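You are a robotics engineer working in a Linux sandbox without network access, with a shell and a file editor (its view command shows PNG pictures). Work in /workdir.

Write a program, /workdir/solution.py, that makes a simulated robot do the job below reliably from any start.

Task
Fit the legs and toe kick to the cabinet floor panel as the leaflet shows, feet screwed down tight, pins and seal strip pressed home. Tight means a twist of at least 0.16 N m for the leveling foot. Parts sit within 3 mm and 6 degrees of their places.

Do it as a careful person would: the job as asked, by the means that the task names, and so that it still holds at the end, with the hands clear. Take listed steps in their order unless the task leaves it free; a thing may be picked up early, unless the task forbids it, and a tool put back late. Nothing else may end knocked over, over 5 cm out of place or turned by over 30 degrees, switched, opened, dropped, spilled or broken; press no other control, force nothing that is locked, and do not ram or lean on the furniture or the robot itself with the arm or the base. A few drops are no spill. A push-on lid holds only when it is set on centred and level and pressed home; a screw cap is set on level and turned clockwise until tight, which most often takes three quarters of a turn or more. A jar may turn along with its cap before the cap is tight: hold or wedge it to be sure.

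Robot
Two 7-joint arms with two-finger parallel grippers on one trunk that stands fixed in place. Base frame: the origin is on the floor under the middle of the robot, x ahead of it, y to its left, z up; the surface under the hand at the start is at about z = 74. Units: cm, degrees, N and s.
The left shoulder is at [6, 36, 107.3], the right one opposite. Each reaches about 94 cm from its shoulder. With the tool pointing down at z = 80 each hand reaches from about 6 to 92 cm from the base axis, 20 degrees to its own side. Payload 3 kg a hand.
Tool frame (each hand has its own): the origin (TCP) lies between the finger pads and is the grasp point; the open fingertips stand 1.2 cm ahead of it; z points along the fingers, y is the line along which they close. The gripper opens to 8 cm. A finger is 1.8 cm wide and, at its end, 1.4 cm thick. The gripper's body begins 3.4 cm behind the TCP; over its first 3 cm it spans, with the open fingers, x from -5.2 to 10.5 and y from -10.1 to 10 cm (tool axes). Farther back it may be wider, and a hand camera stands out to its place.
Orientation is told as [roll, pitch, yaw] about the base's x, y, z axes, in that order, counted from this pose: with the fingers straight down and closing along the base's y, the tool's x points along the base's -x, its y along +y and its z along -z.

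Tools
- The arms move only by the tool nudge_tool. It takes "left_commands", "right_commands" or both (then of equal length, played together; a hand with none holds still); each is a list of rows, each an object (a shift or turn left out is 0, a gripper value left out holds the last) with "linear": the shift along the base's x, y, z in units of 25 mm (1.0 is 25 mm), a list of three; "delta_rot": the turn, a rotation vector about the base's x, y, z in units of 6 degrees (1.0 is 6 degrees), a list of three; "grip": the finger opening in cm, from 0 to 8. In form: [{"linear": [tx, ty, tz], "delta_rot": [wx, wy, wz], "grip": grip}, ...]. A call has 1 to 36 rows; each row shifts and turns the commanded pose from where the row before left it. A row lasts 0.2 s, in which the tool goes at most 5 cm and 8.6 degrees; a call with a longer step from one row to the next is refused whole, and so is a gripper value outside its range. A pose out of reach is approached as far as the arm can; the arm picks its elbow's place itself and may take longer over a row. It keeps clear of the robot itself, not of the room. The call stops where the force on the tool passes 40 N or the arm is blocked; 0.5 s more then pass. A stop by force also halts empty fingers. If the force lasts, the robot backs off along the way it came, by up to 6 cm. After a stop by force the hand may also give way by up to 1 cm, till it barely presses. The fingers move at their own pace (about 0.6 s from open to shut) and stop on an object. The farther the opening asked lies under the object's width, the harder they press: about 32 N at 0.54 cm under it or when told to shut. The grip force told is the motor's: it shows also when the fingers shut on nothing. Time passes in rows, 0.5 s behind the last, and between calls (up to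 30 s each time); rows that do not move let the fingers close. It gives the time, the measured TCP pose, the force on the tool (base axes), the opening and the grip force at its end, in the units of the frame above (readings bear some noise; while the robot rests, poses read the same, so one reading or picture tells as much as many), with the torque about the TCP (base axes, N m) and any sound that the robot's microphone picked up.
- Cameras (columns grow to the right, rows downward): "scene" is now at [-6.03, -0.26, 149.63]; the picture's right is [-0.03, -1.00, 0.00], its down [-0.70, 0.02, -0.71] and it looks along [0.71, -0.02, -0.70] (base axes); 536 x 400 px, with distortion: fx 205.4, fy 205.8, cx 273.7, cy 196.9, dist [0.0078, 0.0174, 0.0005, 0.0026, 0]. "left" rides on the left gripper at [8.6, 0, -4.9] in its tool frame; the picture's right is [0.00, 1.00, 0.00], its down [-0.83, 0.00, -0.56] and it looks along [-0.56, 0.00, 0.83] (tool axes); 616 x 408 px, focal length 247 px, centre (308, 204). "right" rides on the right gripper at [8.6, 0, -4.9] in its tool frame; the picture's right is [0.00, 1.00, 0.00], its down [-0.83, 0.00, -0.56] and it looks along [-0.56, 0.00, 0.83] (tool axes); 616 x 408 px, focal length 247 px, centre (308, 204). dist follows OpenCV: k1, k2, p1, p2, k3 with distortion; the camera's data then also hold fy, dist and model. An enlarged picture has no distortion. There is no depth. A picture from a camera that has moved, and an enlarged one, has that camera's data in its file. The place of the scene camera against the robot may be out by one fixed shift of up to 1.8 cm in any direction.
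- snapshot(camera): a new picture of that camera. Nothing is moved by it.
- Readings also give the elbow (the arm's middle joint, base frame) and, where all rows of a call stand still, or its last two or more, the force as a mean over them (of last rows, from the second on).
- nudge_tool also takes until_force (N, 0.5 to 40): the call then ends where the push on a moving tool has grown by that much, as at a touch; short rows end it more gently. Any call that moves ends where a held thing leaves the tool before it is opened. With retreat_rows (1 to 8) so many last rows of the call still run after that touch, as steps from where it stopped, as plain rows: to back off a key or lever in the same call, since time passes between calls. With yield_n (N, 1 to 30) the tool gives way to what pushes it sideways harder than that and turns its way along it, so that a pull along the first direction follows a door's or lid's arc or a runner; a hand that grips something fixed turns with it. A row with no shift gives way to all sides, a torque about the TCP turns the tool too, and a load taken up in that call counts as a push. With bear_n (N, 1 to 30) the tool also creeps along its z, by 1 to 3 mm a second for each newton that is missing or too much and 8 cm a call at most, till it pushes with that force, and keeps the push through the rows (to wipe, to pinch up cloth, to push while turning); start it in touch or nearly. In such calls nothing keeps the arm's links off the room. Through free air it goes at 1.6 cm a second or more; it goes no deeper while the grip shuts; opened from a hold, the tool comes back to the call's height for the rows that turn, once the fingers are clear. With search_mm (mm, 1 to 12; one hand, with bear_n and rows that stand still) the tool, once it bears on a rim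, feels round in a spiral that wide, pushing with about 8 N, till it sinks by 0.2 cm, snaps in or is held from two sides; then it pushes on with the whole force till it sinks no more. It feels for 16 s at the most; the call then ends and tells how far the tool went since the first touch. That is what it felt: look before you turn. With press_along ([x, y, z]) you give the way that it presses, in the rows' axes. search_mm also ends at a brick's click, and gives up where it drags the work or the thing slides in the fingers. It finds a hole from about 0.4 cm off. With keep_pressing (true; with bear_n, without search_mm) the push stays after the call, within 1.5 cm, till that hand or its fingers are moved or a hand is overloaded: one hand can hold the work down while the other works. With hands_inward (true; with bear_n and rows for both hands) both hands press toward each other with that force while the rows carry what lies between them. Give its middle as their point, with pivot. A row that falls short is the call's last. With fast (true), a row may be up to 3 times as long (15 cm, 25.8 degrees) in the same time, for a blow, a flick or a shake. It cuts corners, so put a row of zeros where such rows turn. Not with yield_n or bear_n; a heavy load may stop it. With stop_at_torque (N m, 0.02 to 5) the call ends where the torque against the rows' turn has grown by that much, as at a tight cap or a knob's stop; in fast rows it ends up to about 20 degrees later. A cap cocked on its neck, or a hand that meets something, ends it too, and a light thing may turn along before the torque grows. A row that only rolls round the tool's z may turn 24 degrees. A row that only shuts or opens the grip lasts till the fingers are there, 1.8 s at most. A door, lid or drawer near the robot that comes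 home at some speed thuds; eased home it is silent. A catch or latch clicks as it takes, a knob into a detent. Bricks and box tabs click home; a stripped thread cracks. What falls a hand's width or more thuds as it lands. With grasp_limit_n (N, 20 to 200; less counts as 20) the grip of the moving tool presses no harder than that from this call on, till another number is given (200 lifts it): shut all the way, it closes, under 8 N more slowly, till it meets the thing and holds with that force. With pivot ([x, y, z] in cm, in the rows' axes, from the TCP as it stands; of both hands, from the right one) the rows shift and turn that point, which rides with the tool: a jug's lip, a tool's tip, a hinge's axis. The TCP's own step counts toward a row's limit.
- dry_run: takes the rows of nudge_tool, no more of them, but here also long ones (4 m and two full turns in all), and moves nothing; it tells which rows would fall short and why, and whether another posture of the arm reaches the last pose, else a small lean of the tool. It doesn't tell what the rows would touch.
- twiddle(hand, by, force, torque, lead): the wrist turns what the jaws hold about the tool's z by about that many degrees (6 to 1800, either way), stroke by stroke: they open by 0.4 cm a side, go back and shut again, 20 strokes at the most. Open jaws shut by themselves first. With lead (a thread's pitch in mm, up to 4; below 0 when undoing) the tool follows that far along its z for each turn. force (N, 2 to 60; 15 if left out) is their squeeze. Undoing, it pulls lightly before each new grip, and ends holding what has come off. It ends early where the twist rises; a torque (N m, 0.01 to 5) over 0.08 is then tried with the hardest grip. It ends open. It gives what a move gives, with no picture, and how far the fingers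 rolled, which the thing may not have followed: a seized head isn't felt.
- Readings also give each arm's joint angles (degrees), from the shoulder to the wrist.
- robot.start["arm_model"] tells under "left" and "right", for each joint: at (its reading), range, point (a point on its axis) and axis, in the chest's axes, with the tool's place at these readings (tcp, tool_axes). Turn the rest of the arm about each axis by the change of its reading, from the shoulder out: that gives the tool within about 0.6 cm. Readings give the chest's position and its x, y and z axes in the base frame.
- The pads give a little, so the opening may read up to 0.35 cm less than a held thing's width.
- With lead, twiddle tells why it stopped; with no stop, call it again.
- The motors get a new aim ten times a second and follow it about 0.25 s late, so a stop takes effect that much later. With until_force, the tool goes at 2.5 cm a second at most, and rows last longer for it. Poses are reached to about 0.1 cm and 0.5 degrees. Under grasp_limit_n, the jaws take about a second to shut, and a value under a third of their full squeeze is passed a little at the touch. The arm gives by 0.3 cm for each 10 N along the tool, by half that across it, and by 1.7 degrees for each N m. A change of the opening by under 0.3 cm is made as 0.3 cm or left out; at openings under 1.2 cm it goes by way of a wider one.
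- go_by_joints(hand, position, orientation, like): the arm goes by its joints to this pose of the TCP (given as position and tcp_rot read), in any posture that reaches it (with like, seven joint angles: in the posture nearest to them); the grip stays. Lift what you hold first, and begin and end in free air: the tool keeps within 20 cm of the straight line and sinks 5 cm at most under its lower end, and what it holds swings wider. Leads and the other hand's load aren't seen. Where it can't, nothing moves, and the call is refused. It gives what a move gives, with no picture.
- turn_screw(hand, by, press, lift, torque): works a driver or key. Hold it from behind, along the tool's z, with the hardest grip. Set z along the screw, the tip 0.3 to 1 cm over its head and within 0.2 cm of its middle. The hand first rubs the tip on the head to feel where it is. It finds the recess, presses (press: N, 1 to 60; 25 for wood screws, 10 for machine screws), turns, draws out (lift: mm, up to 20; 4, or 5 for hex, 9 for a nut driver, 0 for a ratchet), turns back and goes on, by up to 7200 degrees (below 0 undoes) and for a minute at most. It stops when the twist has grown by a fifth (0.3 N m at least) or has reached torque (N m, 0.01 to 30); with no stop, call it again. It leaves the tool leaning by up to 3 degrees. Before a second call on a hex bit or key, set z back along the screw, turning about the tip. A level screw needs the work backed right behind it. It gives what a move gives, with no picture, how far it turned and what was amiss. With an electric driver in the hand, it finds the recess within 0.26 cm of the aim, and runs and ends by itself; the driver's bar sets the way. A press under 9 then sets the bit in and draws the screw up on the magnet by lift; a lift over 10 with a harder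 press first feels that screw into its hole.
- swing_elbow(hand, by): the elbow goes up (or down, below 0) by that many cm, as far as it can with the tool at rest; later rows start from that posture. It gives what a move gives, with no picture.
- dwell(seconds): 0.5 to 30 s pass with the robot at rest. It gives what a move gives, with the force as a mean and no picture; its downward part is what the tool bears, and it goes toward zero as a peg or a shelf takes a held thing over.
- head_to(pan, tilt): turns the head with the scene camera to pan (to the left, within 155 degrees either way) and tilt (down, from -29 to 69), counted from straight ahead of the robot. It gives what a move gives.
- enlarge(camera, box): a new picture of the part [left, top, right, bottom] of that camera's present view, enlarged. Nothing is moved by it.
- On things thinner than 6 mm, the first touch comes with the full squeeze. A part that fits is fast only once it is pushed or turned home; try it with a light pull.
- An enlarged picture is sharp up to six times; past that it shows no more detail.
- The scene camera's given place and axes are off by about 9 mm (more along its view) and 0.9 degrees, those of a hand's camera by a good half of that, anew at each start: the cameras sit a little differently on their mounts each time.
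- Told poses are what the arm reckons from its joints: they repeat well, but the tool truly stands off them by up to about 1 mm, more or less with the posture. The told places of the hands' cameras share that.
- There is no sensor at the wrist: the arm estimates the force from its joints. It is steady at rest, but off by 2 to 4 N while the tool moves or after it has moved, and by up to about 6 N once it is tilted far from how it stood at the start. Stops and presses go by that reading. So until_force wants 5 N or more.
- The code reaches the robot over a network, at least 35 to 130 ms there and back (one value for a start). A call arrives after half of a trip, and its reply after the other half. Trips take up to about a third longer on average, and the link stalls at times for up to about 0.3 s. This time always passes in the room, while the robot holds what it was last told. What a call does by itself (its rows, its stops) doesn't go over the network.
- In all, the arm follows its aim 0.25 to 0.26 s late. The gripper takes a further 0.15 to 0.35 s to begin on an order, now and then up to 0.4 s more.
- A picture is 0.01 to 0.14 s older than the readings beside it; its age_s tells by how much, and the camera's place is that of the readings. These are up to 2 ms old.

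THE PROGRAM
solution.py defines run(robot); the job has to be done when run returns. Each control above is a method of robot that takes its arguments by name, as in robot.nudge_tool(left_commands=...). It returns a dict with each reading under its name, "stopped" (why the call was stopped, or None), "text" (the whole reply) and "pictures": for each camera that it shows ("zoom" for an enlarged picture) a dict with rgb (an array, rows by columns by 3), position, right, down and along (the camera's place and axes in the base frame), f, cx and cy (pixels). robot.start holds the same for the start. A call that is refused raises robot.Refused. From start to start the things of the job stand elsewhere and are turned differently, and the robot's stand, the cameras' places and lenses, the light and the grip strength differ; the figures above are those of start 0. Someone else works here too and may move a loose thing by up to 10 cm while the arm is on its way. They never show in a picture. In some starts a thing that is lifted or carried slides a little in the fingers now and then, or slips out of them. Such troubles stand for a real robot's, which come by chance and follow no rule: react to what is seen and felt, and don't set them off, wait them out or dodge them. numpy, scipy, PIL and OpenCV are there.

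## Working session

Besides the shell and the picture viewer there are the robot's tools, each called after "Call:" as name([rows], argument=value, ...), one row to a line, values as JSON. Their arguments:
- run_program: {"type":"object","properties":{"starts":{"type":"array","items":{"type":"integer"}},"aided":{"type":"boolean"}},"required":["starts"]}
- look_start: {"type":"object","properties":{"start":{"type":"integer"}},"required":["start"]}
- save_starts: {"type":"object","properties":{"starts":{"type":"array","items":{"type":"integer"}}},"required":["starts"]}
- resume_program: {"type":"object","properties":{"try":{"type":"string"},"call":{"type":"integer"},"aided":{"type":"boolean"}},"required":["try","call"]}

Start 0 reads:
time: 0.0
left_position: [42.32, 32.2, 107.99]
left_tcp_rot: [-0.1, 0.1, -0.1]
left_contact_force: [0.0, 0.0, 0.0]
left_torque: [0.0, 0.0, 0.0]
left_opening: 7.99
left_finger_force: 0.1
left_joint angles: [3.4, -33.2, 2.2, 149.3, 1.4, 63.9, 4.6]
left_elbow: [-4.42, 36.31, 138.3]
right_position: [67.35, -12.22, 108.39]
right_tcp_rot: [0.0, 0.0, 0.0]
right_contact_force: [0.0, 0.0, 0.0]
right_torque: [0.0, 0.0, 0.0]
right_opening: 7.99
right_finger_force: 0.1
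right_joint angles: [17.0, 19.1, 5.0, 91.0, -1.8, 70.0, 22.3]
right_elbow: [23.09, -30.01, 134.51]
chest position: [-0.01, -0.01, 107.3]
chest axes: [[1.0, -0.0004, 0.0], [0.0004, 1.0, 0.0], [0.0, 0.0, 1.0]]
head pan, tilt: [-1.4, 44.4]
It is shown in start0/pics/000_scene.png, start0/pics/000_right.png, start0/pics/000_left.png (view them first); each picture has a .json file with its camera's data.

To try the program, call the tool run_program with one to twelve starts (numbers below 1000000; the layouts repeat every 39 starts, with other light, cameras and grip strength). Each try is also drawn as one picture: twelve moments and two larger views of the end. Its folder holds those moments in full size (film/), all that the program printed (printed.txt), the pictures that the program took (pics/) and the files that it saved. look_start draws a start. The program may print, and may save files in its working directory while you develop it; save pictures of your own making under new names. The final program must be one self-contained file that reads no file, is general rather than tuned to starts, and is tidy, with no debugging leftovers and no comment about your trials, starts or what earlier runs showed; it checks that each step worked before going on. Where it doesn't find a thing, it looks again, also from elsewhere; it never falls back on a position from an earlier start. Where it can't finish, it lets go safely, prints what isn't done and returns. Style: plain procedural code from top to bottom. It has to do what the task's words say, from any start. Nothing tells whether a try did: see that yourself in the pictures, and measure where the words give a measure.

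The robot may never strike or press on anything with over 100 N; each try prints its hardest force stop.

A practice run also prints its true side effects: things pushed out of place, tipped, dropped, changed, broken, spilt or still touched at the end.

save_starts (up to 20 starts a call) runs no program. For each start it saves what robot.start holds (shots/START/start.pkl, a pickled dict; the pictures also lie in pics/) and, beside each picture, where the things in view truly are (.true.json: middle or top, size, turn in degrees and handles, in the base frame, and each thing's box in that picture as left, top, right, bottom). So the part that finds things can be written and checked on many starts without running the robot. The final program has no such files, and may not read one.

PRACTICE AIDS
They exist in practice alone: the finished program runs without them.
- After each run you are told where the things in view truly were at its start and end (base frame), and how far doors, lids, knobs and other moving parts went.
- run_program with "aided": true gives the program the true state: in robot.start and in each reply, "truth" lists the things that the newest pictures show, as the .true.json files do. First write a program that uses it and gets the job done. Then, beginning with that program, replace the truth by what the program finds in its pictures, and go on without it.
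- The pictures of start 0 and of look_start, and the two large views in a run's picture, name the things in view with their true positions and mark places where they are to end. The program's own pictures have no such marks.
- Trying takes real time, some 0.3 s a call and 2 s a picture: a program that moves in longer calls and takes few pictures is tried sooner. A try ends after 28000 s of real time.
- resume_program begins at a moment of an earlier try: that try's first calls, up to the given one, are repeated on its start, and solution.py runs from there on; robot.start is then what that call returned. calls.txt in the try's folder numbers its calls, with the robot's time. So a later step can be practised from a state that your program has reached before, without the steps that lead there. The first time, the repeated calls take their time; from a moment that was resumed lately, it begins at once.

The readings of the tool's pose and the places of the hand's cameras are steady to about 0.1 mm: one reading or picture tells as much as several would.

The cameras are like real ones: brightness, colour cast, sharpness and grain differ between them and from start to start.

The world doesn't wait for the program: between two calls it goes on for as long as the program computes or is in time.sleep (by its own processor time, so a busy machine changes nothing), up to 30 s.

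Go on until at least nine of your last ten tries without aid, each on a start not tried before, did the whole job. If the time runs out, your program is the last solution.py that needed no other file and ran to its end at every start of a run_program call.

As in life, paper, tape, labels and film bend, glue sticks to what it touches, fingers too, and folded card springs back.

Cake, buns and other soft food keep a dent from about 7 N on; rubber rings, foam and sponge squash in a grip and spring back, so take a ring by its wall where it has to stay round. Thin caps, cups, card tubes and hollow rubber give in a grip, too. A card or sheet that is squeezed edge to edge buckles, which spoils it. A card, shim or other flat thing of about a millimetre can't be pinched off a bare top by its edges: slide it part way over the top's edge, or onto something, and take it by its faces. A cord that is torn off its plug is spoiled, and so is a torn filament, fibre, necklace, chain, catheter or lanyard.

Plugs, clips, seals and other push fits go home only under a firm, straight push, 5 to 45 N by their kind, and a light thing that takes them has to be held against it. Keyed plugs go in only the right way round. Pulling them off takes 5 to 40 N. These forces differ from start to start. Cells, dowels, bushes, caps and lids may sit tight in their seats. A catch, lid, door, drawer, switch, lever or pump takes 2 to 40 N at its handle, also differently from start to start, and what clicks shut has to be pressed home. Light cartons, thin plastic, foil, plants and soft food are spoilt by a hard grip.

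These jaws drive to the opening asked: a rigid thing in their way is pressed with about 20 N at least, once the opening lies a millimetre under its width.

```bash
cd /workdir && ls -laR . | head -50 && cat start0/pics/*.json; nproc; python3 -c "import cv2, numpy, scipy; print(cv2.__version__, numpy.__version__, scipy.__version__)"
```

```text
.:
total 16
drwxr-xr-x  4 agent agent 4096 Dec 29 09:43 .
drwxr-xr-x 22 root  root  4096 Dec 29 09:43 ..
drwxr-xr-x  2 agent agent 4096 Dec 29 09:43 pics
drwxr-xr-x  3 agent agent 4096 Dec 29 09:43 start0

./pics:
total 8
drwxr-xr-x 2 agent agent 4096 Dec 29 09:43 .
drwxr-xr-x 4 agent agent 4096 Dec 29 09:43 ..

./start0:
total 12
drwxr-xr-x 3 agent agent 4096 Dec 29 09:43 .
drwxr-xr-x 4 agent agent 4096 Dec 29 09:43 ..
drwxr-xr-x 2 agent agent 4096 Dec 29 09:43 pics

./start0/pics:
total 1120
drwxr-xr-x 2 agent agent   4096 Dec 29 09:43 .
drwxr-xr-x 3 agent agent   4096 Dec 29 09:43 ..
-rw-r--r-- 1 agent agent    195 Jan  1  1970 000_left.json
-rw-r--r-- 1 agent agent 403780 Jan  1  1970 000_left.png
-rw-r--r-- 1 agent agent    194 Jan  1  1970 000_right.json
-rw-r--r-- 1 agent agent 360269 Jan  1  1970 000_right.png
-rw-r--r-- 1 agent agent    271 Jan  1  1970 000_scene.json
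-rw-r--r-- 1 agent agent 357796 Jan  1  1970 000_scene.png
{"position": [33.67, 32.27, 112.91], "right": [0.0017, 1.0, -0.0008], "down": [0.8276, -0.0009, 0.5614], "along": [0.5614, -0.0016, -0.8276], "f": 247.0, "cx": 308.0, "cy": 204.0, "age_s": 0.042}{"position": [58.86, -12.19, 113.17], "right": [0.0011, 1.0, -0.0003], "down": [0.8258, -0.0008, 0.564], "along": [0.564, -0.0008, -0.8258], "f": 247.0, "cx": 308.0, "cy": 204.0, "age_s": 0.024}{"position": [-6.03, -0.26, 149.63], "right": [-0.0256, -0.9997, 0.0], "down": [-0.7, 0.0179, -0.7139], "along": [0.7137, -0.0183, -0.7002], "f": 205.4, "cx": 273.7, "cy": 196.9, "fy": 205.8, "dist": [0.0078, 0.0174, 0.0005, 0.0026, 0], "model": "radial", "age_s": 0.025}2
4.12.0 2.3.5 1.16.1
```

View /workdir/start0/pics/000_scene.png

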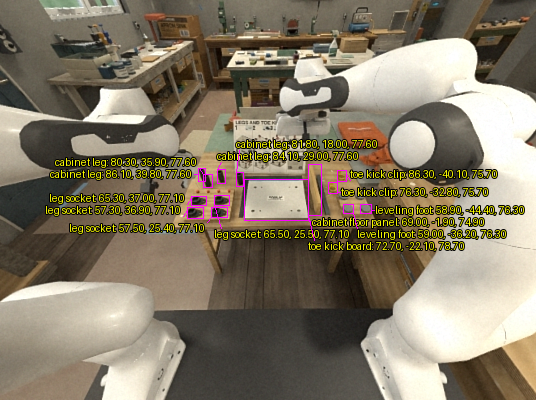

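View /workdir/start0/pics/000_right.png

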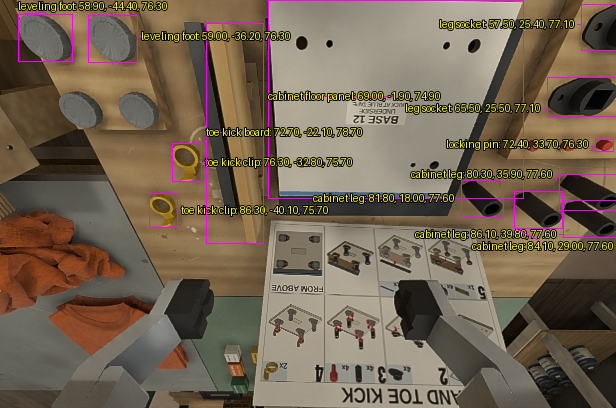

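View /workdir/start0/pics/000_left.png

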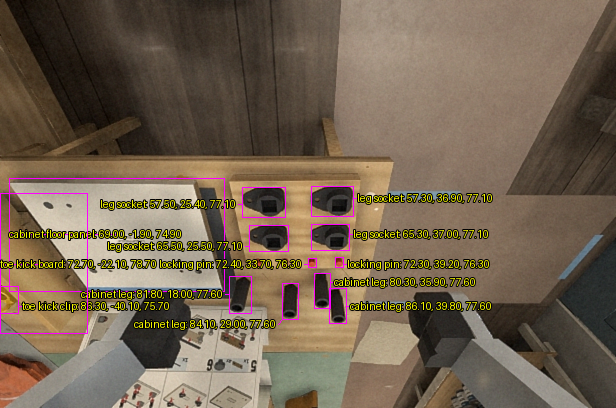

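Call:
save_starts(starts=[0,1,2,3,4,5,6,7,8,9,10,11,12,13,14,15,16,17,18,19])

```text
shots/0: start.pkl, pics/000_scene.true.json, pics/000_right.true.json, pics/000_left.true.json
shots/1: start.pkl, pics/000_scene.true.json, pics/000_right.true.json, pics/000_left.true.json
shots/2: start.pkl, pics/000_scene.true.json, pics/000_right.true.json, pics/000_left.true.json
shots/3: start.pkl, pics/000_scene.true.json, pics/000_right.true.json, pics/000_left.true.json
shots/4: start.pkl, pics/000_scene.true.json, pics/000_right.true.json, pics/000_left.true.json
shots/5: start.pkl, pics/000_scene.true.json, pics/000_right.true.json, pics/000_left.true.json
shots/6: start.pkl, pics/000_scene.true.json, pics/000_right.true.json, pics/000_left.true.json
shots/7: start.pkl, pics/000_scene.true.json, pics/000_right.true.json, pics/000_left.true.json
shots/8: start.pkl, pics/000_scene.true.json, pics/000_right.true.json, pics/000_left.true.json
shots/9: start.pkl, pics/000_scene.true.json, pics/000_right.true.json, pics/000_left.true.json
shots/10: start.pkl, pics/000_scene.true.json, pics/000_right.true.json, pics/000_left.true.json
shots/11: start.pkl, pics/000_scene.true.json, pics/000_right.true.json, pics/000_left.true.json
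shots/12: start.pkl, pics/000_scene.true.json, pics/000_right.true.json, pics/000_left.true.json
shots/13: start.pkl, pics/000_scene.true.json, pics/000_right.true.json, pics/000_left.true.json
shots/14: start.pkl, pics/000_scene.true.json, pics/000_right.true.json, pics/000_left.true.json
shots/15: start.pkl, pics/000_scene.true.json, pics/000_right.true.json, pics/000_left.true.json
shots/16: start.pkl, pics/000_scene.true.json, pics/000_right.true.json, pics/000_left.true.json
shots/17: start.pkl, pics/000_scene.true.json, pics/000_right.true.json, pics/000_left.true.json
shots/18: start.pkl, pics/000_scene.true.json, pics/000_right.true.json, pics/000_left.true.json
shots/19: start.pkl, pics/000_scene.true.json, pics/000_right.true.json, pics/000_left.true.json
```

Call:
look_start(start=1)

```text
time: 0.0
left_position: [58.94, 37.29, 98.05]
left_tcp_rot: [0.0, 0.0, 0.0]
left_contact_force: [0.0, 0.0, 0.0]
left_torque: [0.0, 0.0, 0.0]
left_opening: 8.0
left_finger_force: 0.2
left_joint angles: [-0.9, 3.4, -0.5, 128.7, 0.0, 47.9, -1.5]
left_elbow: [16.1, 36.19, 138.4]
right_position: [64.16, -21.39, 101.39]
right_tcp_rot: [0.1, -0.1, -0.3]
right_contact_force: [0.0, 0.0, 0.0]
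right_torque: [0.0, 0.0, 0.0]
right_opening: 8.0
right_finger_force: 0.1
right_joint angles: [10.0, 12.0, 4.4, 111.7, -1.0, 56.3, 15.1]
right_elbow: [20.3, -32.91, 136.51]
chest position: [0.0, 0.02, 107.31]
chest axes: [[1.0, -0.0004, 0.0], [0.0004, 1.0, 0.0], [0.0, 0.0, 1.0]]
head pan, tilt: [-2.3, 44.7]
pictures: runs/002_start1/pics/000_scene.png, runs/002_start1/pics/000_right.png, runs/002_start1/pics/000_left.png
```

```bash
cd /workdir && ls shots/0 shots/0/pics; cat shots/0/pics/000_scene.true.json; echo; cat shots/0/pics/000_right.true.json; echo;  cat shots/0/pics/000_left.true.json; python3 -c "
import pickle
d=pickle.load(open('shots/0/start.pkl','rb'))
for k,v in d.items():
    if k!='pictures': print(k,repr(v))
for k,v in d['pictures'].items(): print(k,{a:(b if a!='rgb' else b.shape) for a,b in v.items()})
"
```

```text
shots/0:
pics
start.pkl

shots/0/pics:
000_left.json
000_left.png
000_left.true.json
000_right.json
000_right.png
000_right.true.json
000_scene.json
000_scene.png
000_scene.true.json
{"time_s": 0.0, "things": [{"name": "cabinet floor panel", "centre": [69.0, -1.9, 74.9], "size": [30.5, 28.0, 1.8], "yaw": -91.0, "tilt": 0, "foot_top_z": [74.0, 75.8], "box": [244, 179, 308, 220]}, {"name": "leg socket", "centre": [57.3, 36.9, 77.1], "size": [7.1, 4.8, 3.3], "yaw": -89.0, "tilt": 0, "foot_top_z": [75.5, 78.8], "box": [187, 207, 203, 218]}, {"name": "cabinet leg", "centre": [86.1, 39.8, 77.6], "size": [3.2, 3.2, 7.2], "yaw": -75.0, "tilt": 0, "foot_top_z": [74.0, 81.2], "box": [198, 168, 205, 181]}, {"name": "leg socket", "centre": [57.5, 25.4, 77.1], "size": [7.1, 4.8, 3.3], "yaw": -89.0, "tilt": 0, "foot_top_z": [75.5, 78.8], "box": [211, 207, 227, 217]}, {"name": "cabinet leg", "centre": [80.3, 35.9, 77.6], "size": [3.2, 3.2, 7.2], "yaw":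 -95.0, "tilt": 0, "foot_top_z": [74.0, 81.2], "box": [203, 174, 212, 187]}, {"name": "leg socket", "centre": [65.3, 37.0, 77.1], "size": [7.1, 4.8, 3.3], "yaw": -89.0, "tilt": 0, "foot_top_z": [75.5, 78.8], "box": [191, 196, 206, 205]}, {"name": "cabinet leg", "centre": [84.1, 29.0, 77.6], "size": [3.2, 3.2, 7.2], "yaw": -58.0, "tilt": 0, "foot_top_z": [74.0, 81.2], "box": [217, 169, 225, 183]}, {"name": "leg socket", "centre": [65.5, 25.5, 77.1], "size": [7.1, 4.8, 3.3], "yaw": -89.0, "tilt": 0, "foot_top_z": [75.5, 78.8], "box": [214, 195, 229, 205]}, {"name": "cabinet leg", "centre": [81.8, 18.0, 77.6], "size": [3.2, 3.2, 7.2], "yaw": -57.0, "tilt": 0, "foot_top_z": [74.0, 81.2], "box": [236, 172, 243, 186]}, {"name": "toe kick clip", "centre": [76.3, -32.8, 75.7], "size": [4.3, 5.4, 3.4], "yaw": -88.0, "tilt": 0, "foot_top_z": [74.0, 77.4], "box": [328, 182, 337, 193]}, {"name": "toe kick clip", "centre": [86.3, -40.1, 75.7], "size": [4.3, 5.4, 3.4], "yaw": -77.0, "tilt": 0, "foot_top_z": [74.0, 77.4], "box": [337, 170, 346, 181]}, {"name": "toe kick board", "centre": [72.7, -22.1, 78.7], "size": [30.5, 2.4, 8.3], "yaw": 0.0, "tilt": 0, "foot_top_z": [74.6, 82.9], "box": [308, 164, 321, 215]}, {"name": "locking pin", "centre": [72.3, 39.2, 76.3], "size": [1.5, 1.5, 3.0], "yaw": -89.0, "tilt": 0, "foot_top_z": [74.8, 77.8]}, {"name": "leveling foot", "centre": [59.0, -36.2, 76.3], "size": [4.8, 4.8, 3.4], "yaw": -90.0, "tilt": 0, "foot_top_z": [74.6, 78.0], "box": [343, 204, 353, 213]}, {"name": "locking pin", "centre": [72.4, 33.7, 76.3], "size": [1.5, 1.5, 3.0], "yaw": -89.0, "tilt": 0, "foot_top_z": [74.8, 77.8]}, {"name": "leveling foot", "centre": [58.9, -44.4, 76.3], "size": [4.8, 4.8, 3.4], "yaw": -90.0, "tilt": 0, "foot_top_z": [74.6, 78.0], "box": [360, 204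, 371, 213]}]}
{"time_s": 0.0, "things": [{"name": "cabinet floor panel", "centre": [69.0, -1.9, 74.9], "size": [30.5, 28.0, 1.8], "yaw": -91.0, "tilt": 0, "foot_top_z": [74.0, 75.8], "box": [268, 0, 523, 198]}, {"name": "leg socket", "centre": [57.3, 36.9, 77.1], "size": [7.1, 4.8, 3.3], "yaw": -89.0, "tilt": 0, "foot_top_z": [75.5, 78.8]}, {"name": "cabinet leg", "centre": [86.1, 39.8, 77.6], "size": [3.2, 3.2, 7.2], "yaw": -75.0, "tilt": 0, "foot_top_z": [74.0, 81.2], "box": [563, 200, 616, 237]}, {"name": "leg socket", "centre": [57.5, 25.4, 77.1], "size": [7.1, 4.8, 3.3], "yaw": -89.0, "tilt": 0, "foot_top_z": [75.5, 78.8], "box": [581, 4, 616, 50]}, {"name": "cabinet leg", "centre": [80.3, 35.9, 77.6], "size": [3.2, 3.2, 7.2], "yaw": -95.0, "tilt": 0, "foot_top_z": [74.0, 81.2], "box": [559, 174, 616, 210]}, {"name": "leg socket", "centre": [65.3, 37.0, 77.1], "size": [7.1, 4.8, 3.3], "yaw": -89.0, "tilt": 0, "foot_top_z": [75.5, 78.8]}, {"name": "cabinet leg", "centre": [84.1, 29.0, 77.6], "size": [3.2, 3.2, 7.2], "yaw": -58.0, "tilt": 0, "foot_top_z": [74.0, 81.2], "box": [514, 191, 562, 228]}, {"name": "leg socket", "centre": [65.5, 25.5, 77.1], "size": [7.1, 4.8, 3.3], "yaw": -89.0, "tilt": 0, "foot_top_z": [75.5, 78.8], "box": [547, 77, 616, 116]}, {"name": "cabinet leg", "centre": [81.8, 18.0, 77.6], "size": [3.2, 3.2, 7.2], "yaw": -57.0, "tilt": 0, "foot_top_z": [74.0, 81.2], "box": [461, 180, 503, 217]}, {"name": "toe kick clip", "centre": [76.3, -32.8, 75.7], "size": [4.3, 5.4, 3.4], "yaw": -88.0, "tilt": 0, "foot_top_z": [74.0, 77.4], "box": [172, 143, 201, 181]}, {"name": "toe kick clip", "centre": [86.3, -40.1, 75.7], "size": [4.3, 5.4, 3.4], "yaw": -77.0, "tilt": 0, "foot_top_z": [74.0, 77.4], "box": [149, 193, 177, 227]}, {"name": "toe kick board", "centre":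 [72.7, -22.1, 78.7], "size": [30.5, 2.4, 8.3], "yaw": 0.0, "tilt": 0, "foot_top_z": [74.6, 82.9], "box": [206, 23, 263, 243]}, {"name": "locking pin", "centre": [72.3, 39.2, 76.3], "size": [1.5, 1.5, 3.0], "yaw": -89.0, "tilt": 0, "foot_top_z": [74.8, 77.8]}, {"name": "leveling foot", "centre": [59.0, -36.2, 76.3], "size": [4.8, 4.8, 3.4], "yaw": -90.0, "tilt": 0, "foot_top_z": [74.6, 78.0], "box": [88, 15, 137, 62]}, {"name": "locking pin", "centre": [72.4, 33.7, 76.3], "size": [1.5, 1.5, 3.0], "yaw": -89.0, "tilt": 0, "foot_top_z": [74.8, 77.8], "box": [595, 139, 613, 151]}, {"name": "leveling foot", "centre": [58.9, -44.4, 76.3], "size": [4.8, 4.8, 3.4], "yaw": -90.0, "tilt": 0, "foot_top_z": [74.6, 78.0], "box": [18, 14, 72, 61]}]}
{"time_s": 0.0, "things": [{"name": "cabinet floor panel", "centre": [69.0, -1.9, 74.9], "size": [30.5, 28.0, 1.8], "yaw": -91.0, "tilt": 0, "foot_top_z": [74.0, 75.8], "box": [9, 178, 224, 291]}, {"name": "leg socket", "centre": [57.3, 36.9, 77.1], "size": [7.1, 4.8, 3.3], "yaw": -89.0, "tilt": 0, "foot_top_z": [75.5, 78.8], "box": [311, 186, 353, 216]}, {"name": "cabinet leg", "centre": [86.1, 39.8, 77.6], "size": [3.2, 3.2, 7.2], "yaw": -75.0, "tilt": 0, "foot_top_z": [74.0, 81.2], "box": [329, 288, 346, 323]}, {"name": "leg socket", "centre": [57.5, 25.4, 77.1], "size": [7.1, 4.8, 3.3], "yaw": -89.0, "tilt": 0, "foot_top_z": [75.5, 78.8], "box": [242, 187, 285, 217]}, {"name": "cabinet leg", "centre": [80.3, 35.9, 77.6], "size": [3.2, 3.2, 7.2], "yaw": -95.0, "tilt": 0, "foot_top_z": [74.0, 81.2], "box": [314, 273, 330, 308]}, {"name": "leg socket", "centre": [65.3, 37.0, 77.1], "size": [7.1, 4.8, 3.3], "yaw": -89.0, "tilt": 0, "foot_top_z": [75.5, 78.8], "box": [311, 224, 349, 250]}, {"name": "cabinet leg", "centre": [84.1, 29.0, 77.6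], "size": [3.2, 3.2, 7.2], "yaw": -58.0, "tilt": 0, "foot_top_z": [74.0, 81.2], "box": [282, 283, 298, 319]}, {"name": "leg socket", "centre": [65.5, 25.5, 77.1], "size": [7.1, 4.8, 3.3], "yaw": -89.0, "tilt": 0, "foot_top_z": [75.5, 78.8], "box": [249, 225, 288, 251]}, {"name": "cabinet leg", "centre": [81.8, 18.0, 77.6], "size": [3.2, 3.2, 7.2], "yaw": -57.0, "tilt": 0, "foot_top_z": [74.0, 81.2], "box": [229, 276, 251, 313]}, {"name": "toe kick clip", "centre": [76.3, -32.8, 75.7], "size": [4.3, 5.4, 3.4], "yaw": -88.0, "tilt": 0, "foot_top_z": [74.0, 77.4]}, {"name": "toe kick clip", "centre": [86.3, -40.1, 75.7], "size": [4.3, 5.4, 3.4], "yaw": -77.0, "tilt": 0, "foot_top_z": [74.0, 77.4], "box": [0, 286, 18, 313]}, {"name": "toe kick board", "centre": [72.7, -22.1, 78.7], "size": [30.5, 2.4, 8.3], "yaw": 0.0, "tilt": 0, "foot_top_z": [74.6, 82.9], "box": [0, 193, 87, 333]}, {"name": "locking pin", "centre": [72.3, 39.2, 76.3], "size": [1.5, 1.5, 3.0], "yaw": -89.0, "tilt": 0, "foot_top_z": [74.8, 77.8], "box": [335, 257, 343, 267]}, {"name": "leveling foot", "centre": [59.0, -36.2, 76.3], "size": [4.8, 4.8, 3.4], "yaw": -90.0, "tilt": 0, "foot_top_z": [74.6, 78.0]}, {"name": "locking pin", "centre": [72.4, 33.7, 76.3], "size": [1.5, 1.5, 3.0], "yaw": -89.0, "tilt": 0, "foot_top_z": [74.8, 77.8], "box": [308, 258, 316, 267]}, {"name": "leveling foot", "centre": [58.9, -44.4, 76.3], "size": [4.8, 4.8, 3.4], "yaw": -90.0, "tilt": 0, "foot_top_z": [74.6, 78.0]}]}stopped None
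text 'time: 0.0\nleft_position: [42.32, 32.2, 107.99]\nleft_tcp_rot: [-0.1, 0.1, -0.1]\nleft_contact_force: [0.0, 0.0, 0.0]\nleft_torque: [0.0, 0.0, 0.0]\nleft_opening: 7.99\nleft_finger_force: 0.1\nleft_joint angles: [3.4, -33.2, 2.2, 149.3, 1.4, 63.9, 4.6]\nleft_elbow: [-4.42, 36.31, 138.3]\nright_position: [67.35, -12.22, 108.39]\nright_tcp_rot: [0.0, 0.0, 0.0]\nright_contact_force: [0.0, 0.0, 0.0]\nright_torque: [0.0, 0.0, 0.0]\nright_opening: 7.99\nright_finger_force: 0.1\nright_joint angles: [17.0, 19.1, 5.0, 91.0, -1.8, 70.0, 22.3]\nright_elbow: [23.09, -30.01, 134.51]\nchest position: [-0.01, -0.01, 107.3]\nchest axes: [[1.0, -0.0004, 0.0], [0.0004, 1.0, 0.0], [0.0, 0.0, 1.0]]\nhead pan, tilt: [-1.4, 44.4]'
time 0.0
left_position [42.32, 32.2, 107.99]
left_tcp_rot [-0.1, 0.1, -0.1]
left_contact_force [0.0, 0.0, 0.0]
left_torque [0.0, 0.0, 0.0]
left_opening 7.99
left_finger_force 0.1
left_joint angles [3.4, -33.2, 2.2, 149.3, 1.4, 63.9, 4.6]
left_elbow [-4.42, 36.31, 138.3]
right_position [67.35, -12.22, 108.39]
right_tcp_rot [0.0, 0.0, 0.0]
right_contact_force [0.0, 0.0, 0.0]
right_torque [0.0, 0.0, 0.0]
right_opening 7.99
right_finger_force 0.1
right_joint angles [17.0, 19.1, 5.0, 91.0, -1.8, 70.0, 22.3]
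right_elbow [23.09, -30.01, 134.51]
chest position [-0.01, -0.01, 107.3]
chest axes [[1.0, -0.0004, 0.0], [0.0004, 1.0, 0.0], [0.0, 0.0, 1.0]]
head pan, tilt [-1.4, 44.4]
arm_model {'left': {'at': [3.44, -33.15, 2.23, 149.33, 1.44, 63.92, 4.62], 'range': [[-164.0, 164.0], [-99.0, 99.0], [-164.0, 164.0], [6.0, 174.0], [-164.0, 164.0], [-33.0, 179.0], [-209.0, 119.0]], 'point': [[6.0, 36.0, 0.0], [6.0, 36.0, 0.0], [-11.25, 37.04, 26.46], [-4.38, 36.3, 30.96], [33.57, 32.98, 21.42], [33.57, 32.98, 21.42], [42.32, 32.25, 10.7]], 'axis': [[0.0, 0.0, -1.0], [0.06, 0.9982, 0.0], [0.5459, -0.0328, -0.8372], [0.0925, 0.9955, 0.0213], [-0.8943, 0.0736, 0.4413], [0.0815, 0.9967, -0.0012], [0.002, 0.001, 1.0]], 'slides': [False, False, False, False, False, False, False], 'tcp': [42.3, 32.24, 0.7], 'tool_axes': [[-1.0, 0.0009, 0.002], [0.0008, 1.0, -0.001], [-0.002, -0.001, -1.0]]}, 'right': {'at': [16.98, 19.07, 4.97, 91.01, -1.76, 69.96, 22.29], 'range': [[-164.0, 164.0], [-99.0, 99.0], [-164.0, 164.0], [6.0, 174.0], [-164.0, 164.0], [-33.0, 179.0], [-209.0, 119.0]], 'point': [[6.0, -36.0, 0.0], [6.0, -36.0, 0.0], [15.88, -32.98, 29.87], [23.1, -30.03, 27.18], [59.19, -15.52, 21.79], [59.19, -15.52, 21.79], [67.34, -12.19, 11.1]], 'axis': [[0.0, 0.0, 1.0], [-0.292, 0.9564, 0.0], [0.3125, 0.0954, 0.9451], [-0.3692, 0.9289, 0.0283], [0.8696, 0.3561, -0.3421], [-0.3792, 0.9253, -0.0006], [0.0008, -0.0003, -1.0]], 'slides': [False, False, False, False, False, False, False], 'tcp': [67.35, -12.19, 1.1], 'tool_axes': [[-1.0, 0.0002, -0.0008], [0.0002, 1.0, -0.0003], [0.0008, -0.0003, -1.0]]}}
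scene {'position': array([ -6.03,  -0.26, 149.63]), 'right': array([-0.0256, -0.9997,  0.    ]), 'down': array([-0.7   ,  0.0179, -0.7139]), 'along': array([ 0.7137, -0.0183, -0.7002]), 'f': 205.4, 'cx': 273.7, 'cy': 196.9, 'fy': 205.8, 'dist': array([0.0078, 0.0174, 0.0005, 0.0026, 0.    ]), 'model': 'radial', 'age_s': 0.025, 'rgb': (400, 536, 3)}
right {'position': array([ 58.86, -12.19, 113.17]), 'right': array([ 1.1e-03,  1.0e+00, -3.0e-04]), 'down': array([ 8.258e-01, -8.000e-04,  5.640e-01]), 'along': array([ 5.640e-01, -8.000e-04, -8.258e-01]), 'f': 247.0, 'cx': 308.0, 'cy': 204.0, 'age_s': 0.024, 'rgb': (408, 616, 3)}
left {'position': array([ 33.67,  32.27, 112.91]), 'right': array([ 1.7e-03,  1.0e+00, -8.0e-04]), 'down': array([ 0.8276, -0.0009,  0.5614]), 'along': array([ 0.5614, -0.0016, -0.8276]), 'f': 247.0, 'cx': 308.0, 'cy': 204.0, 'age_s': 0.042, 'rgb': (408, 616, 3)}
```

View /workdir/runs/002_start1/pics/000_scene.png

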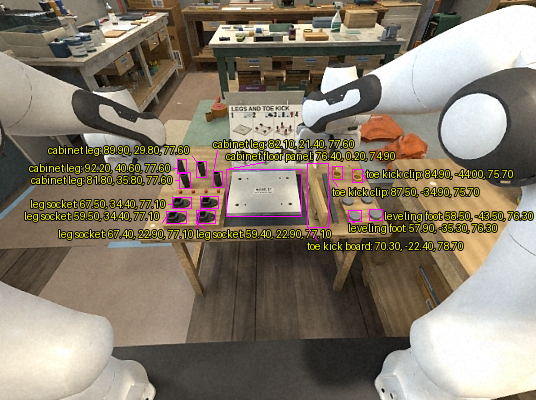

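```bash
cd /workdir && mkdir -p dev && cat > dev/lib.py <<'EOF'
import numpy as np, cv2, json, pickle
from scipy.spatial.transform import Rotation as Rot
from PIL import Image
R0 = np.diag([-1.0, 1.0, -1.0])
S = {}
def note(r):
    S['last'] = r
    return r
def pose(hand):
    r = S['last']
    return np.array(r[hand + '_position'], float), Rot.from_euler('xyz', r[hand + '_tcp_rot'], degrees=True)
def move(robot, hand, p=None, rpy=None, grip=None, step=4.5, **kw):
    p0, r0 = pose(hand)
    p = p0 if p is None else np.array(p, float)
    r1 = r0 if rpy is None else Rot.from_euler('xyz', rpy, degrees=True)
    rv = np.degrees((r1 * r0.inv()).as_rotvec())
    n = int(max(1, np.ceil(np.linalg.norm(p - p0) / step), np.ceil(np.linalg.norm(rv) / 8)))
    row = {'linear': list((p - p0) / n / 2.5), 'delta_rot': list(rv / n / 6)}
    if grip is not None: row['grip'] = grip
    r = note(robot.nudge_tool(**{hand + '_commands': [row] * n}, **kw))
    if r['stopped']: print('stopped', r['stopped'])
    return r
def save(name, pic):
    Image.fromarray(pic['rgb']).save(name + '.png')
    pickle.dump(pic, open(name + '.pkl', 'wb'))
EOF
cat dev/lib.py > solution.py; cat >> solution.py <<'EOF'
def run(robot):
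    note(robot.start)
    print(json.dumps(robot.start.get('truth')))
    r = move(robot, 'right', [78, -2, 108], [0, 0, 0])
    print(r['text']); print(r.keys(), r['pictures'].keys())
    r = robot.snapshot(camera='right'); print(r['text']); print(r.keys())
    r = move(robot, 'right', [84, -2, 104], [0, -10, 0])
    print(r['text'])
    save('leaf', robot.snapshot(camera='right')['pictures']['right'])
    for i, box in enumerate([[100, 50, 308, 190], [308, 50, 516, 190], [100, 170, 308, 310], [308, 170, 516, 310]]):
        r = robot.enlarge(camera='right', box=box)
        print(r['text'])
        save('leaf%d' % i, r['pictures']['zoom'])
    r = move(robot, 'right', [60, -30, 108], [0, 0, 0])
    r = robot.enlarge(camera='scene', box=[215, 105, 315, 180])
    save('scene_leaf', r['pictures']['zoom'])
    r = robot.enlarge(camera='scene', box=[180, 110, 390, 240])
    save('scene_all', r['pictures']['zoom'])
    print(json.dumps(r.get('truth')))
EOF
```

```text
(no output)
```

Call:
run_program(starts=[0], aided=true)

```text
start 0: the program ran to its end; ended at 6 s after 11 calls; force stops 0; side effects: none; picture: runs/003_start0/film.png
truly, at the start (base frame, cm): cabinet floor panel middle [69.0, -1.9, 74.9], turned -91.0 degrees; leg socket middle [57.3, 36.9, 77.1], turned -89.0 degrees; cabinet leg middle [86.1, 39.8, 77.6], turned -75.0 degrees; leg socket middle [57.5, 25.4, 77.1], turned -89.0 degrees; cabinet leg middle [80.3, 35.9, 77.6], turned -95.0 degrees; leg socket middle [65.3, 37.0, 77.1], turned -89.0 degrees; cabinet leg middle [84.1, 29.0, 77.6], turned -58.0 degrees; leg socket middle [65.5, 25.5, 77.1], turned -89.0 degrees; cabinet leg middle [81.8, 18.0, 77.6], turned -57.0 degrees; toe kick clip middle [76.3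, -32.8, 75.7], turned -88.0 degrees; toe kick clip middle [86.3, -40.1, 75.7], turned -77.0 degrees; toe kick board middle [72.7, -22.1, 78.7], turned 0.0 degrees; locking pin middle [72.3, 39.2, 76.3], turned -89.0 degrees; leveling foot middle [59.0, -36.2, 76.3], turned -90.0 degrees; locking pin middle [72.4, 33.7, 76.3], turned -89.0 degrees; leveling foot middle [58.9, -44.4, 76.3], turned -90.0 degrees
truly, at the end (base frame, cm): cabinet floor panel middle [69.0, -1.9, 74.9], turned -91.0 degrees; leg socket middle [57.3, 36.9, 77.1], turned -89.0 degrees; cabinet leg middle [86.1, 39.8, 77.6], turned -75.0 degrees; leg socket middle [57.5, 25.4, 77.1], turned -89.0 degrees; cabinet leg middle [80.3, 35.9, 77.6], turned -95.0 degrees; leg socket middle [65.3, 37.0, 77.1], turned -89.0 degrees; cabinet leg middle [84.1, 29.0, 77.6], turned -58.0 degrees; leg socket middle [65.5, 25.5, 77.1], turned -89.0 degrees; cabinet leg middle [81.8, 18.0, 77.6], turned -57.0 degrees; toe kick clip middle [76.3, -32.8, 75.7], turned -88.0 degrees; toe kick clip middle [86.3, -40.1, 75.7], turned -77.0 degrees; toe kick board middle [72.7, -22.1, 78.7], turned 0.0 degrees; locking pin middle [72.3, 39.2, 76.3], turned -89.0 degrees; leveling foot middle [59.0, -36.2, 76.3], turned -90.0 degrees; locking pin middle [72.4, 33.7, 76.3], turned -89.0 degrees; leveling foot middle [58.9, -44.4, 76.3], turned -90.0 degrees
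ut the tool's z of: [90.0, -240.0]
chest position: [-0.01, -0.01, 107.3]
chest axes: [[1.0, 0.0, 0.0], [0.0, 1.0, 0.0], [0.0, 0.0, 1.0]]
head pan, tilt: [-1.4, 44.4]
2.91 times; it has an f, cx and cy of its own
2.91 times; it has an f, cx and cy of its own
2.91 times; it has an f, cx and cy of its own
2.91 times; it has an f, cx and cy of its own
[{"name": "cabinet floor panel", "centre": [69.0, -1.9, 74.9], "size": [30.5, 28.0, 1.8], "yaw": -91.0, "tilt": 0, "foot_top_z": [74.0, 75.8]}, {"name": "leg socket", "centre": [57.3, 36.9, 77.1], "size": [7.1, 4.8, 3.3], "yaw": -89.0, "tilt": 0, "foot_top_z": [75.5, 78.8]}, {"name": "cabinet leg", "centre": [86.1, 39.8, 77.6], "size": [3.2, 3.2, 7.2], "yaw": -75.0, "tilt": 0, "foot_top_z": [74.0, 81.2]}, {"name": "leg socket", "centre": [57.5, 25.4, 77.1], "size": [7.1, 4.8, 3.3], "yaw": -89.0, "tilt": 0, "foot_top_z": [75.5, 78.8]}, {"name": "cabinet leg", "centre": [80.3, 35.9, 77.6], "size": [3.2, 3.2, 7.2], "yaw": -95.0, "tilt": 0, "foot_top_z": [74.0, 81.2]}, {"name": "leg socket", "centre": [65.3, 37.0, 77.1], "size": [7.1, 4.8, 3.3], "yaw": -89.0, "tilt": 0, "foot_top_z": [75.5, 78.8]}, {"name": "cabinet leg", "centre": [84.1, 29.0, 77.6], "size": [3.2, 3.2, 7.2], "yaw": -58.0, "tilt": 0, "foot_top_z": [74.0, 81.2]}, {"name": "leg socket", "centre": [65.5, 25.5, 77.1], "size": [7.1, 4.8, 3.3], "yaw": -89.0, "tilt": 0, "foot_top_z": [75.5, 78.8]}, {"name": "cabinet leg", "centre": [81.8, 18.0, 77.6], "size": [3.2, 3.2, 7.2], "yaw": -57.0, "tilt": 0, "foot_top_z": [74.0, 81.2]}, {"name": "toe kick clip", "centre": [76.3, -32.8, 75.7], "size": [4.3, 5.4, 3.4], "yaw": -88.0, "tilt": 0, "foot_top_z": [74.0, 77.4]}, {"name": "toe kick clip", "centre": [86.3, -40.1, 75.7], "size": [4.3, 5.4, 3.4], "yaw": -77.0, "tilt": 0, "foot_top_z":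 [74.0, 77.4]}, {"name": "toe kick board", "centre": [72.7, -22.1, 78.7], "size": [30.5, 2.4, 8.3], "yaw": 0.0, "tilt": 0, "foot_top_z": [74.6, 82.9]}, {"name": "locking pin", "centre": [72.3, 39.2, 76.3], "size": [1.5, 1.5, 3.0], "yaw": -89.0, "tilt": 0, "foot_top_z": [74.8, 77.8]}, {"name": "leveling foot", "centre": [59.0, -36.2, 76.3], "size": [4.8, 4.8, 3.4], "yaw": -90.0, "tilt": 0, "foot_top_z": [74.6, 78.0]}, {"name": "locking pin", "centre": [72.4, 33.7, 76.3], "size": [1.5, 1.5, 3.0], "yaw": -89.0, "tilt": 0, "foot_top_z": [74.8, 77.8]}, {"name": "leveling foot", "centre": [58.9, -44.4, 76.3], "size": [4.8, 4.8, 3.4], "yaw": -90.0, "tilt": 0, "foot_top_z": [74.6, 78.0]}]
```

```bash
cd /workdir && ls -R runs/003_start0; ls; cat runs/003_start0/printed.txt | cut -c1-400; cat runs/003_start0/calls.txt
```

```text
runs/003_start0:
calls.txt
film
film.png
leaf.pkl
leaf.png
leaf0.pkl
leaf0.png
leaf1.pkl
leaf1.png
leaf2.pkl
leaf2.png
leaf3.pkl
leaf3.png
pics
printed.txt
scene_all.pkl
scene_all.png
scene_leaf.pkl
scene_leaf.png
solution.py

runs/003_start0/film:
00_0s.png
01_0s.png
02_0s.png
03_6s.png
04_6s.png
05_6s.png
06_6s.png
07_6s.png
08_6s.png
09_6s.png
10_6s.png
11_6s.png

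runs/003_start0/pics:
000_left.json
000_left.png
000_right.json
000_right.png
000_scene.json
000_scene.png
002_right.json
002_right.png
004_right.json
004_right.png
005_zoom.json
005_zoom.png
006_zoom.json
006_zoom.png
007_zoom.json
007_zoom.png
008_zoom.json
008_zoom.png
011_zoom.json
011_zoom.png
012_zoom.json
012_zoom.png
dev
pics
runs
shots
solution.py
start0
[{"name": "cabinet floor panel", "centre": [69.0, -1.9, 74.9], "size": [30.5, 28.0, 1.8], "yaw": -91.0, "tilt": 0, "foot_top_z": [74.0, 75.8]}, {"name": "leg socket", "centre": [57.3, 36.9, 77.1], "size": [7.1, 4.8, 3.3], "yaw": -89.0, "tilt": 0, "foot_top_z": [75.5, 78.8]}, {"name": "cabinet leg", "centre": [86.1, 39.8, 77.6], "size": [3.2, 3.2, 7.2], "yaw": -75.0, "tilt": 0, "foot_top_z": [74.0,
time: 1.6
left_position: [42.31, 32.25, 108.0]
left_tcp_rot: [-0.1, 0.1, 0.0]
left_contact_force: [0.5, 0.0, 0.8]
left_torque: [-0.05, 0.01, -0.18]
left_opening: 7.99
left_finger_force: 0.1
left_joint angles: [3.4, -33.2, 2.2, 149.3, 1.4, 63.9, 4.6]
left_elbow: [-4.42, 36.31, 138.3]
right_position: [76.35, -3.45, 107.99]
right_tcp_rot: [0.0, 0.0, 0.0]
right_contact_force: [0.0, 0.9, -1.2]
right_torque: [0.05, -0.04, 0.03]
right_opening: 7.99
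right_finger_force: 0.0
right_joint angles: [23.8, 58.3, 3.6, 26.4, -3.1, 95.3, 25.4]
right_elbow: [34.29, -22.9, 116.9]
right hand out of reach, approached as far as the arm can: row 4 (row 4: the arm is stretched; short by 2.3 cm and 0.0 degrees)
right joints allow a turn about the tool's z of: [90.0, -240.0]
chest position: [-0.01, -0.01, 107.3]
chest axes: [[1.0, 0.0001, 0.0], [-0.0001, 1.0, 0.0], [0.0, 0.0, 1.0]]
head pan, tilt: [-1.4, 44.4]
dict_keys(['stopped', 'text', 'time', 'left_position', 'left_tcp_rot', 'left_contact_force', 'left_torque', 'left_opening', 'left_finger_force', 'left_joint angles', 'left_elbow', 'right_position', 'right_tcp_rot', 'right_contact_force', 'right_torque', 'right_opening', 'right_finger_force', 'right_joint angles', 'right_elbow', 'right hand out of reach, approached as far as the arm can', "right jo
taken
dict_keys(['stopped', 'text', 'taken', 'truth', 'pictures'])
time: 2.5
left_position: [42.31, 32.22, 108.0]
left_tcp_rot: [-0.1, 0.1, -0.1]
left_contact_force: [0.3, 0.0, 0.9]
left_torque: [-0.07, 0.0, -0.2]
left_opening: 7.99
left_finger_force: 0.0
left_joint angles: [3.4, -33.1, 2.2, 149.3, 1.4, 63.9, 4.6]
left_elbow: [-4.42, 36.31, 138.3]
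right_position: [76.48, -3.46, 107.82]
right_tcp_rot: [0.0, -0.6, -0.1]
right_contact_force: [0.8, -0.2, -0.1]
right_torque: [0.12, -0.12, 0.18]
right_opening: 7.99
right_finger_force: 0.1
right_joint angles: [24.1, 61.4, 3.5, 21.0, -3.3, 97.1, 25.3]
right_elbow: [34.71, -22.61, 115.19]
right hand out of reach, approached as far as the arm can: row 1 (row 1: the arm is stretched; short by 4.2 cm and 5.0 degrees)
right joints allow a turn about the tool's z of: [90.0, -240.0]
chest position: [-0.01, -0.01, 107.3]
chest axes: [[1.0, 0.0, 0.0], [0.0, 1.0, 0.0], [0.0, 0.0, 1.0]]
head pan, tilt: [-1.4, 44.4]
2.91 times; it has an f, cx and cy of its own
2.91 times; it has an f, cx and cy of its own
2.91 times; it has an f, cx and cy of its own
2.91 times; it has an f, cx and cy of its own
[{"name": "cabinet floor panel", "centre": [69.0, -1.9, 74.9], "size": [30.5, 28.0, 1.8], "yaw": -91.0, "tilt": 0, "foot_top_z": [74.0, 75.8]}, {"name": "leg socket", "centre": [57.3, 36.9, 77.1], "size": [7.1, 4.8, 3.3], "yaw": -89.0, "tilt": 0, "foot_top_z": [75.5, 78.8]}, {"name": "cabinet leg", "centre": [86.1, 39.8, 77.6], "size": [3.2, 3.2, 7.2], "yaw": -75.0, "tilt": 0, "foot_top_z": [74.0,
1 1.6 s nudge_tool
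2 1.7 s snapshot
3 2.5 s nudge_tool
4 2.5 s snapshot
5 2.7 s enlarge
6 2.9 s enlarge
7 3.2 s enlarge
8 3.4 s enlarge
9 6.2 s nudge_tool
10 6.2 s enlarge
11 6.4 s enlarge
```

View /workdir/runs/003_start0/film.png

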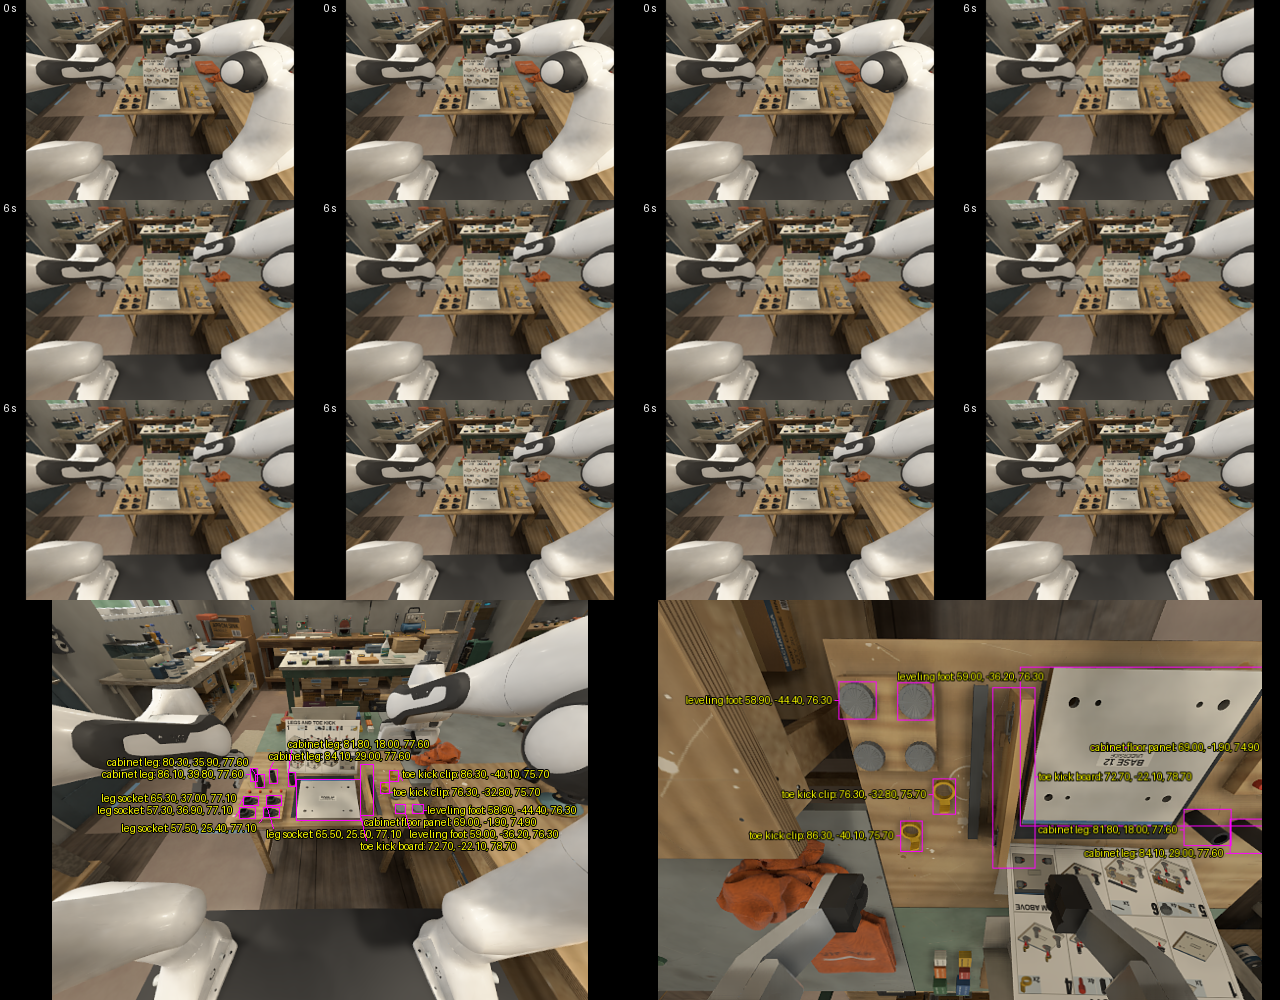

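View /workdir/runs/003_start0/scene_leaf.png

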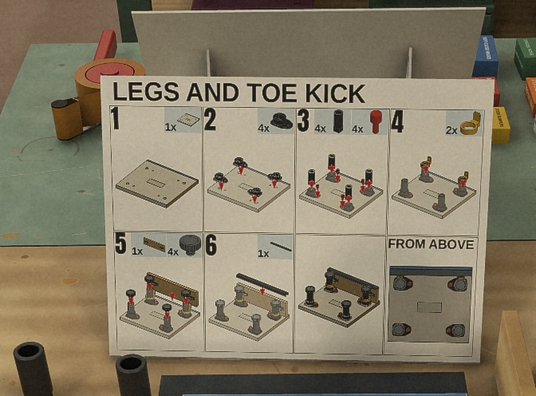

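View /workdir/runs/003_start0/leaf.png

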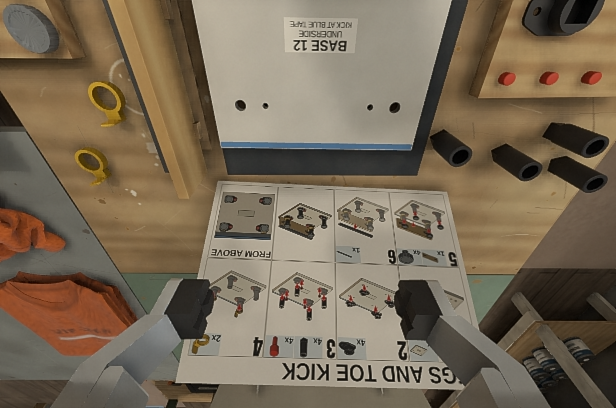

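View /workdir/runs/003_start0/scene_all.png

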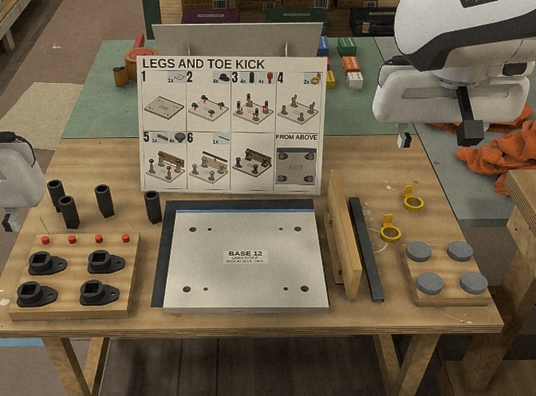

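```bash
cd /workdir && cat >> dev/lib.py <<'EOF'
def proj(pic, P):
    d = np.asarray(P, float) - pic['position']
    z = d @ pic['along']
    return np.stack([pic['cx'] + pic['f'] * (d @ pic['right']) / z, pic['cy'] + pic['f'] * (d @ pic['down']) / z], -1)
def zoom_at(robot, hand, P, name, half=None, z=4):
    pic = robot.snapshot(camera=hand)['pictures'][hand]
    u, v = proj(pic, P)
    w, h = 308 / z, 204 / z
    u = np.clip(u, w, 616 - w); v = np.clip(v, h, 408 - h)
    r = robot.enlarge(camera=hand, box=[int(u - w), int(v - h), int(u + w), int(v + h)])
    save(name, r['pictures']['zoom'])
    return r['pictures']['zoom']
EOF
cat dev/lib.py > solution.py; cat >> solution.py <<'EOF'
def run(robot):
    note(robot.start)
    r = move(robot, 'right', [76, -3, 100], [0, -20, 0])
    print(r['text'])
    pic = robot.snapshot(camera='right')['pictures']['right']
    save('leaf', pic)
    for j, v in enumerate([140, 200, 260]):
        for i, u in enumerate([230, 310, 390]):
            r = robot.enlarge(camera='right', box=[u - 51, v - 34, u + 52, v + 34])
            save('leaf%d%d' % (j, i), r['pictures']['zoom'])
EOF
```

```text
(no output)
```

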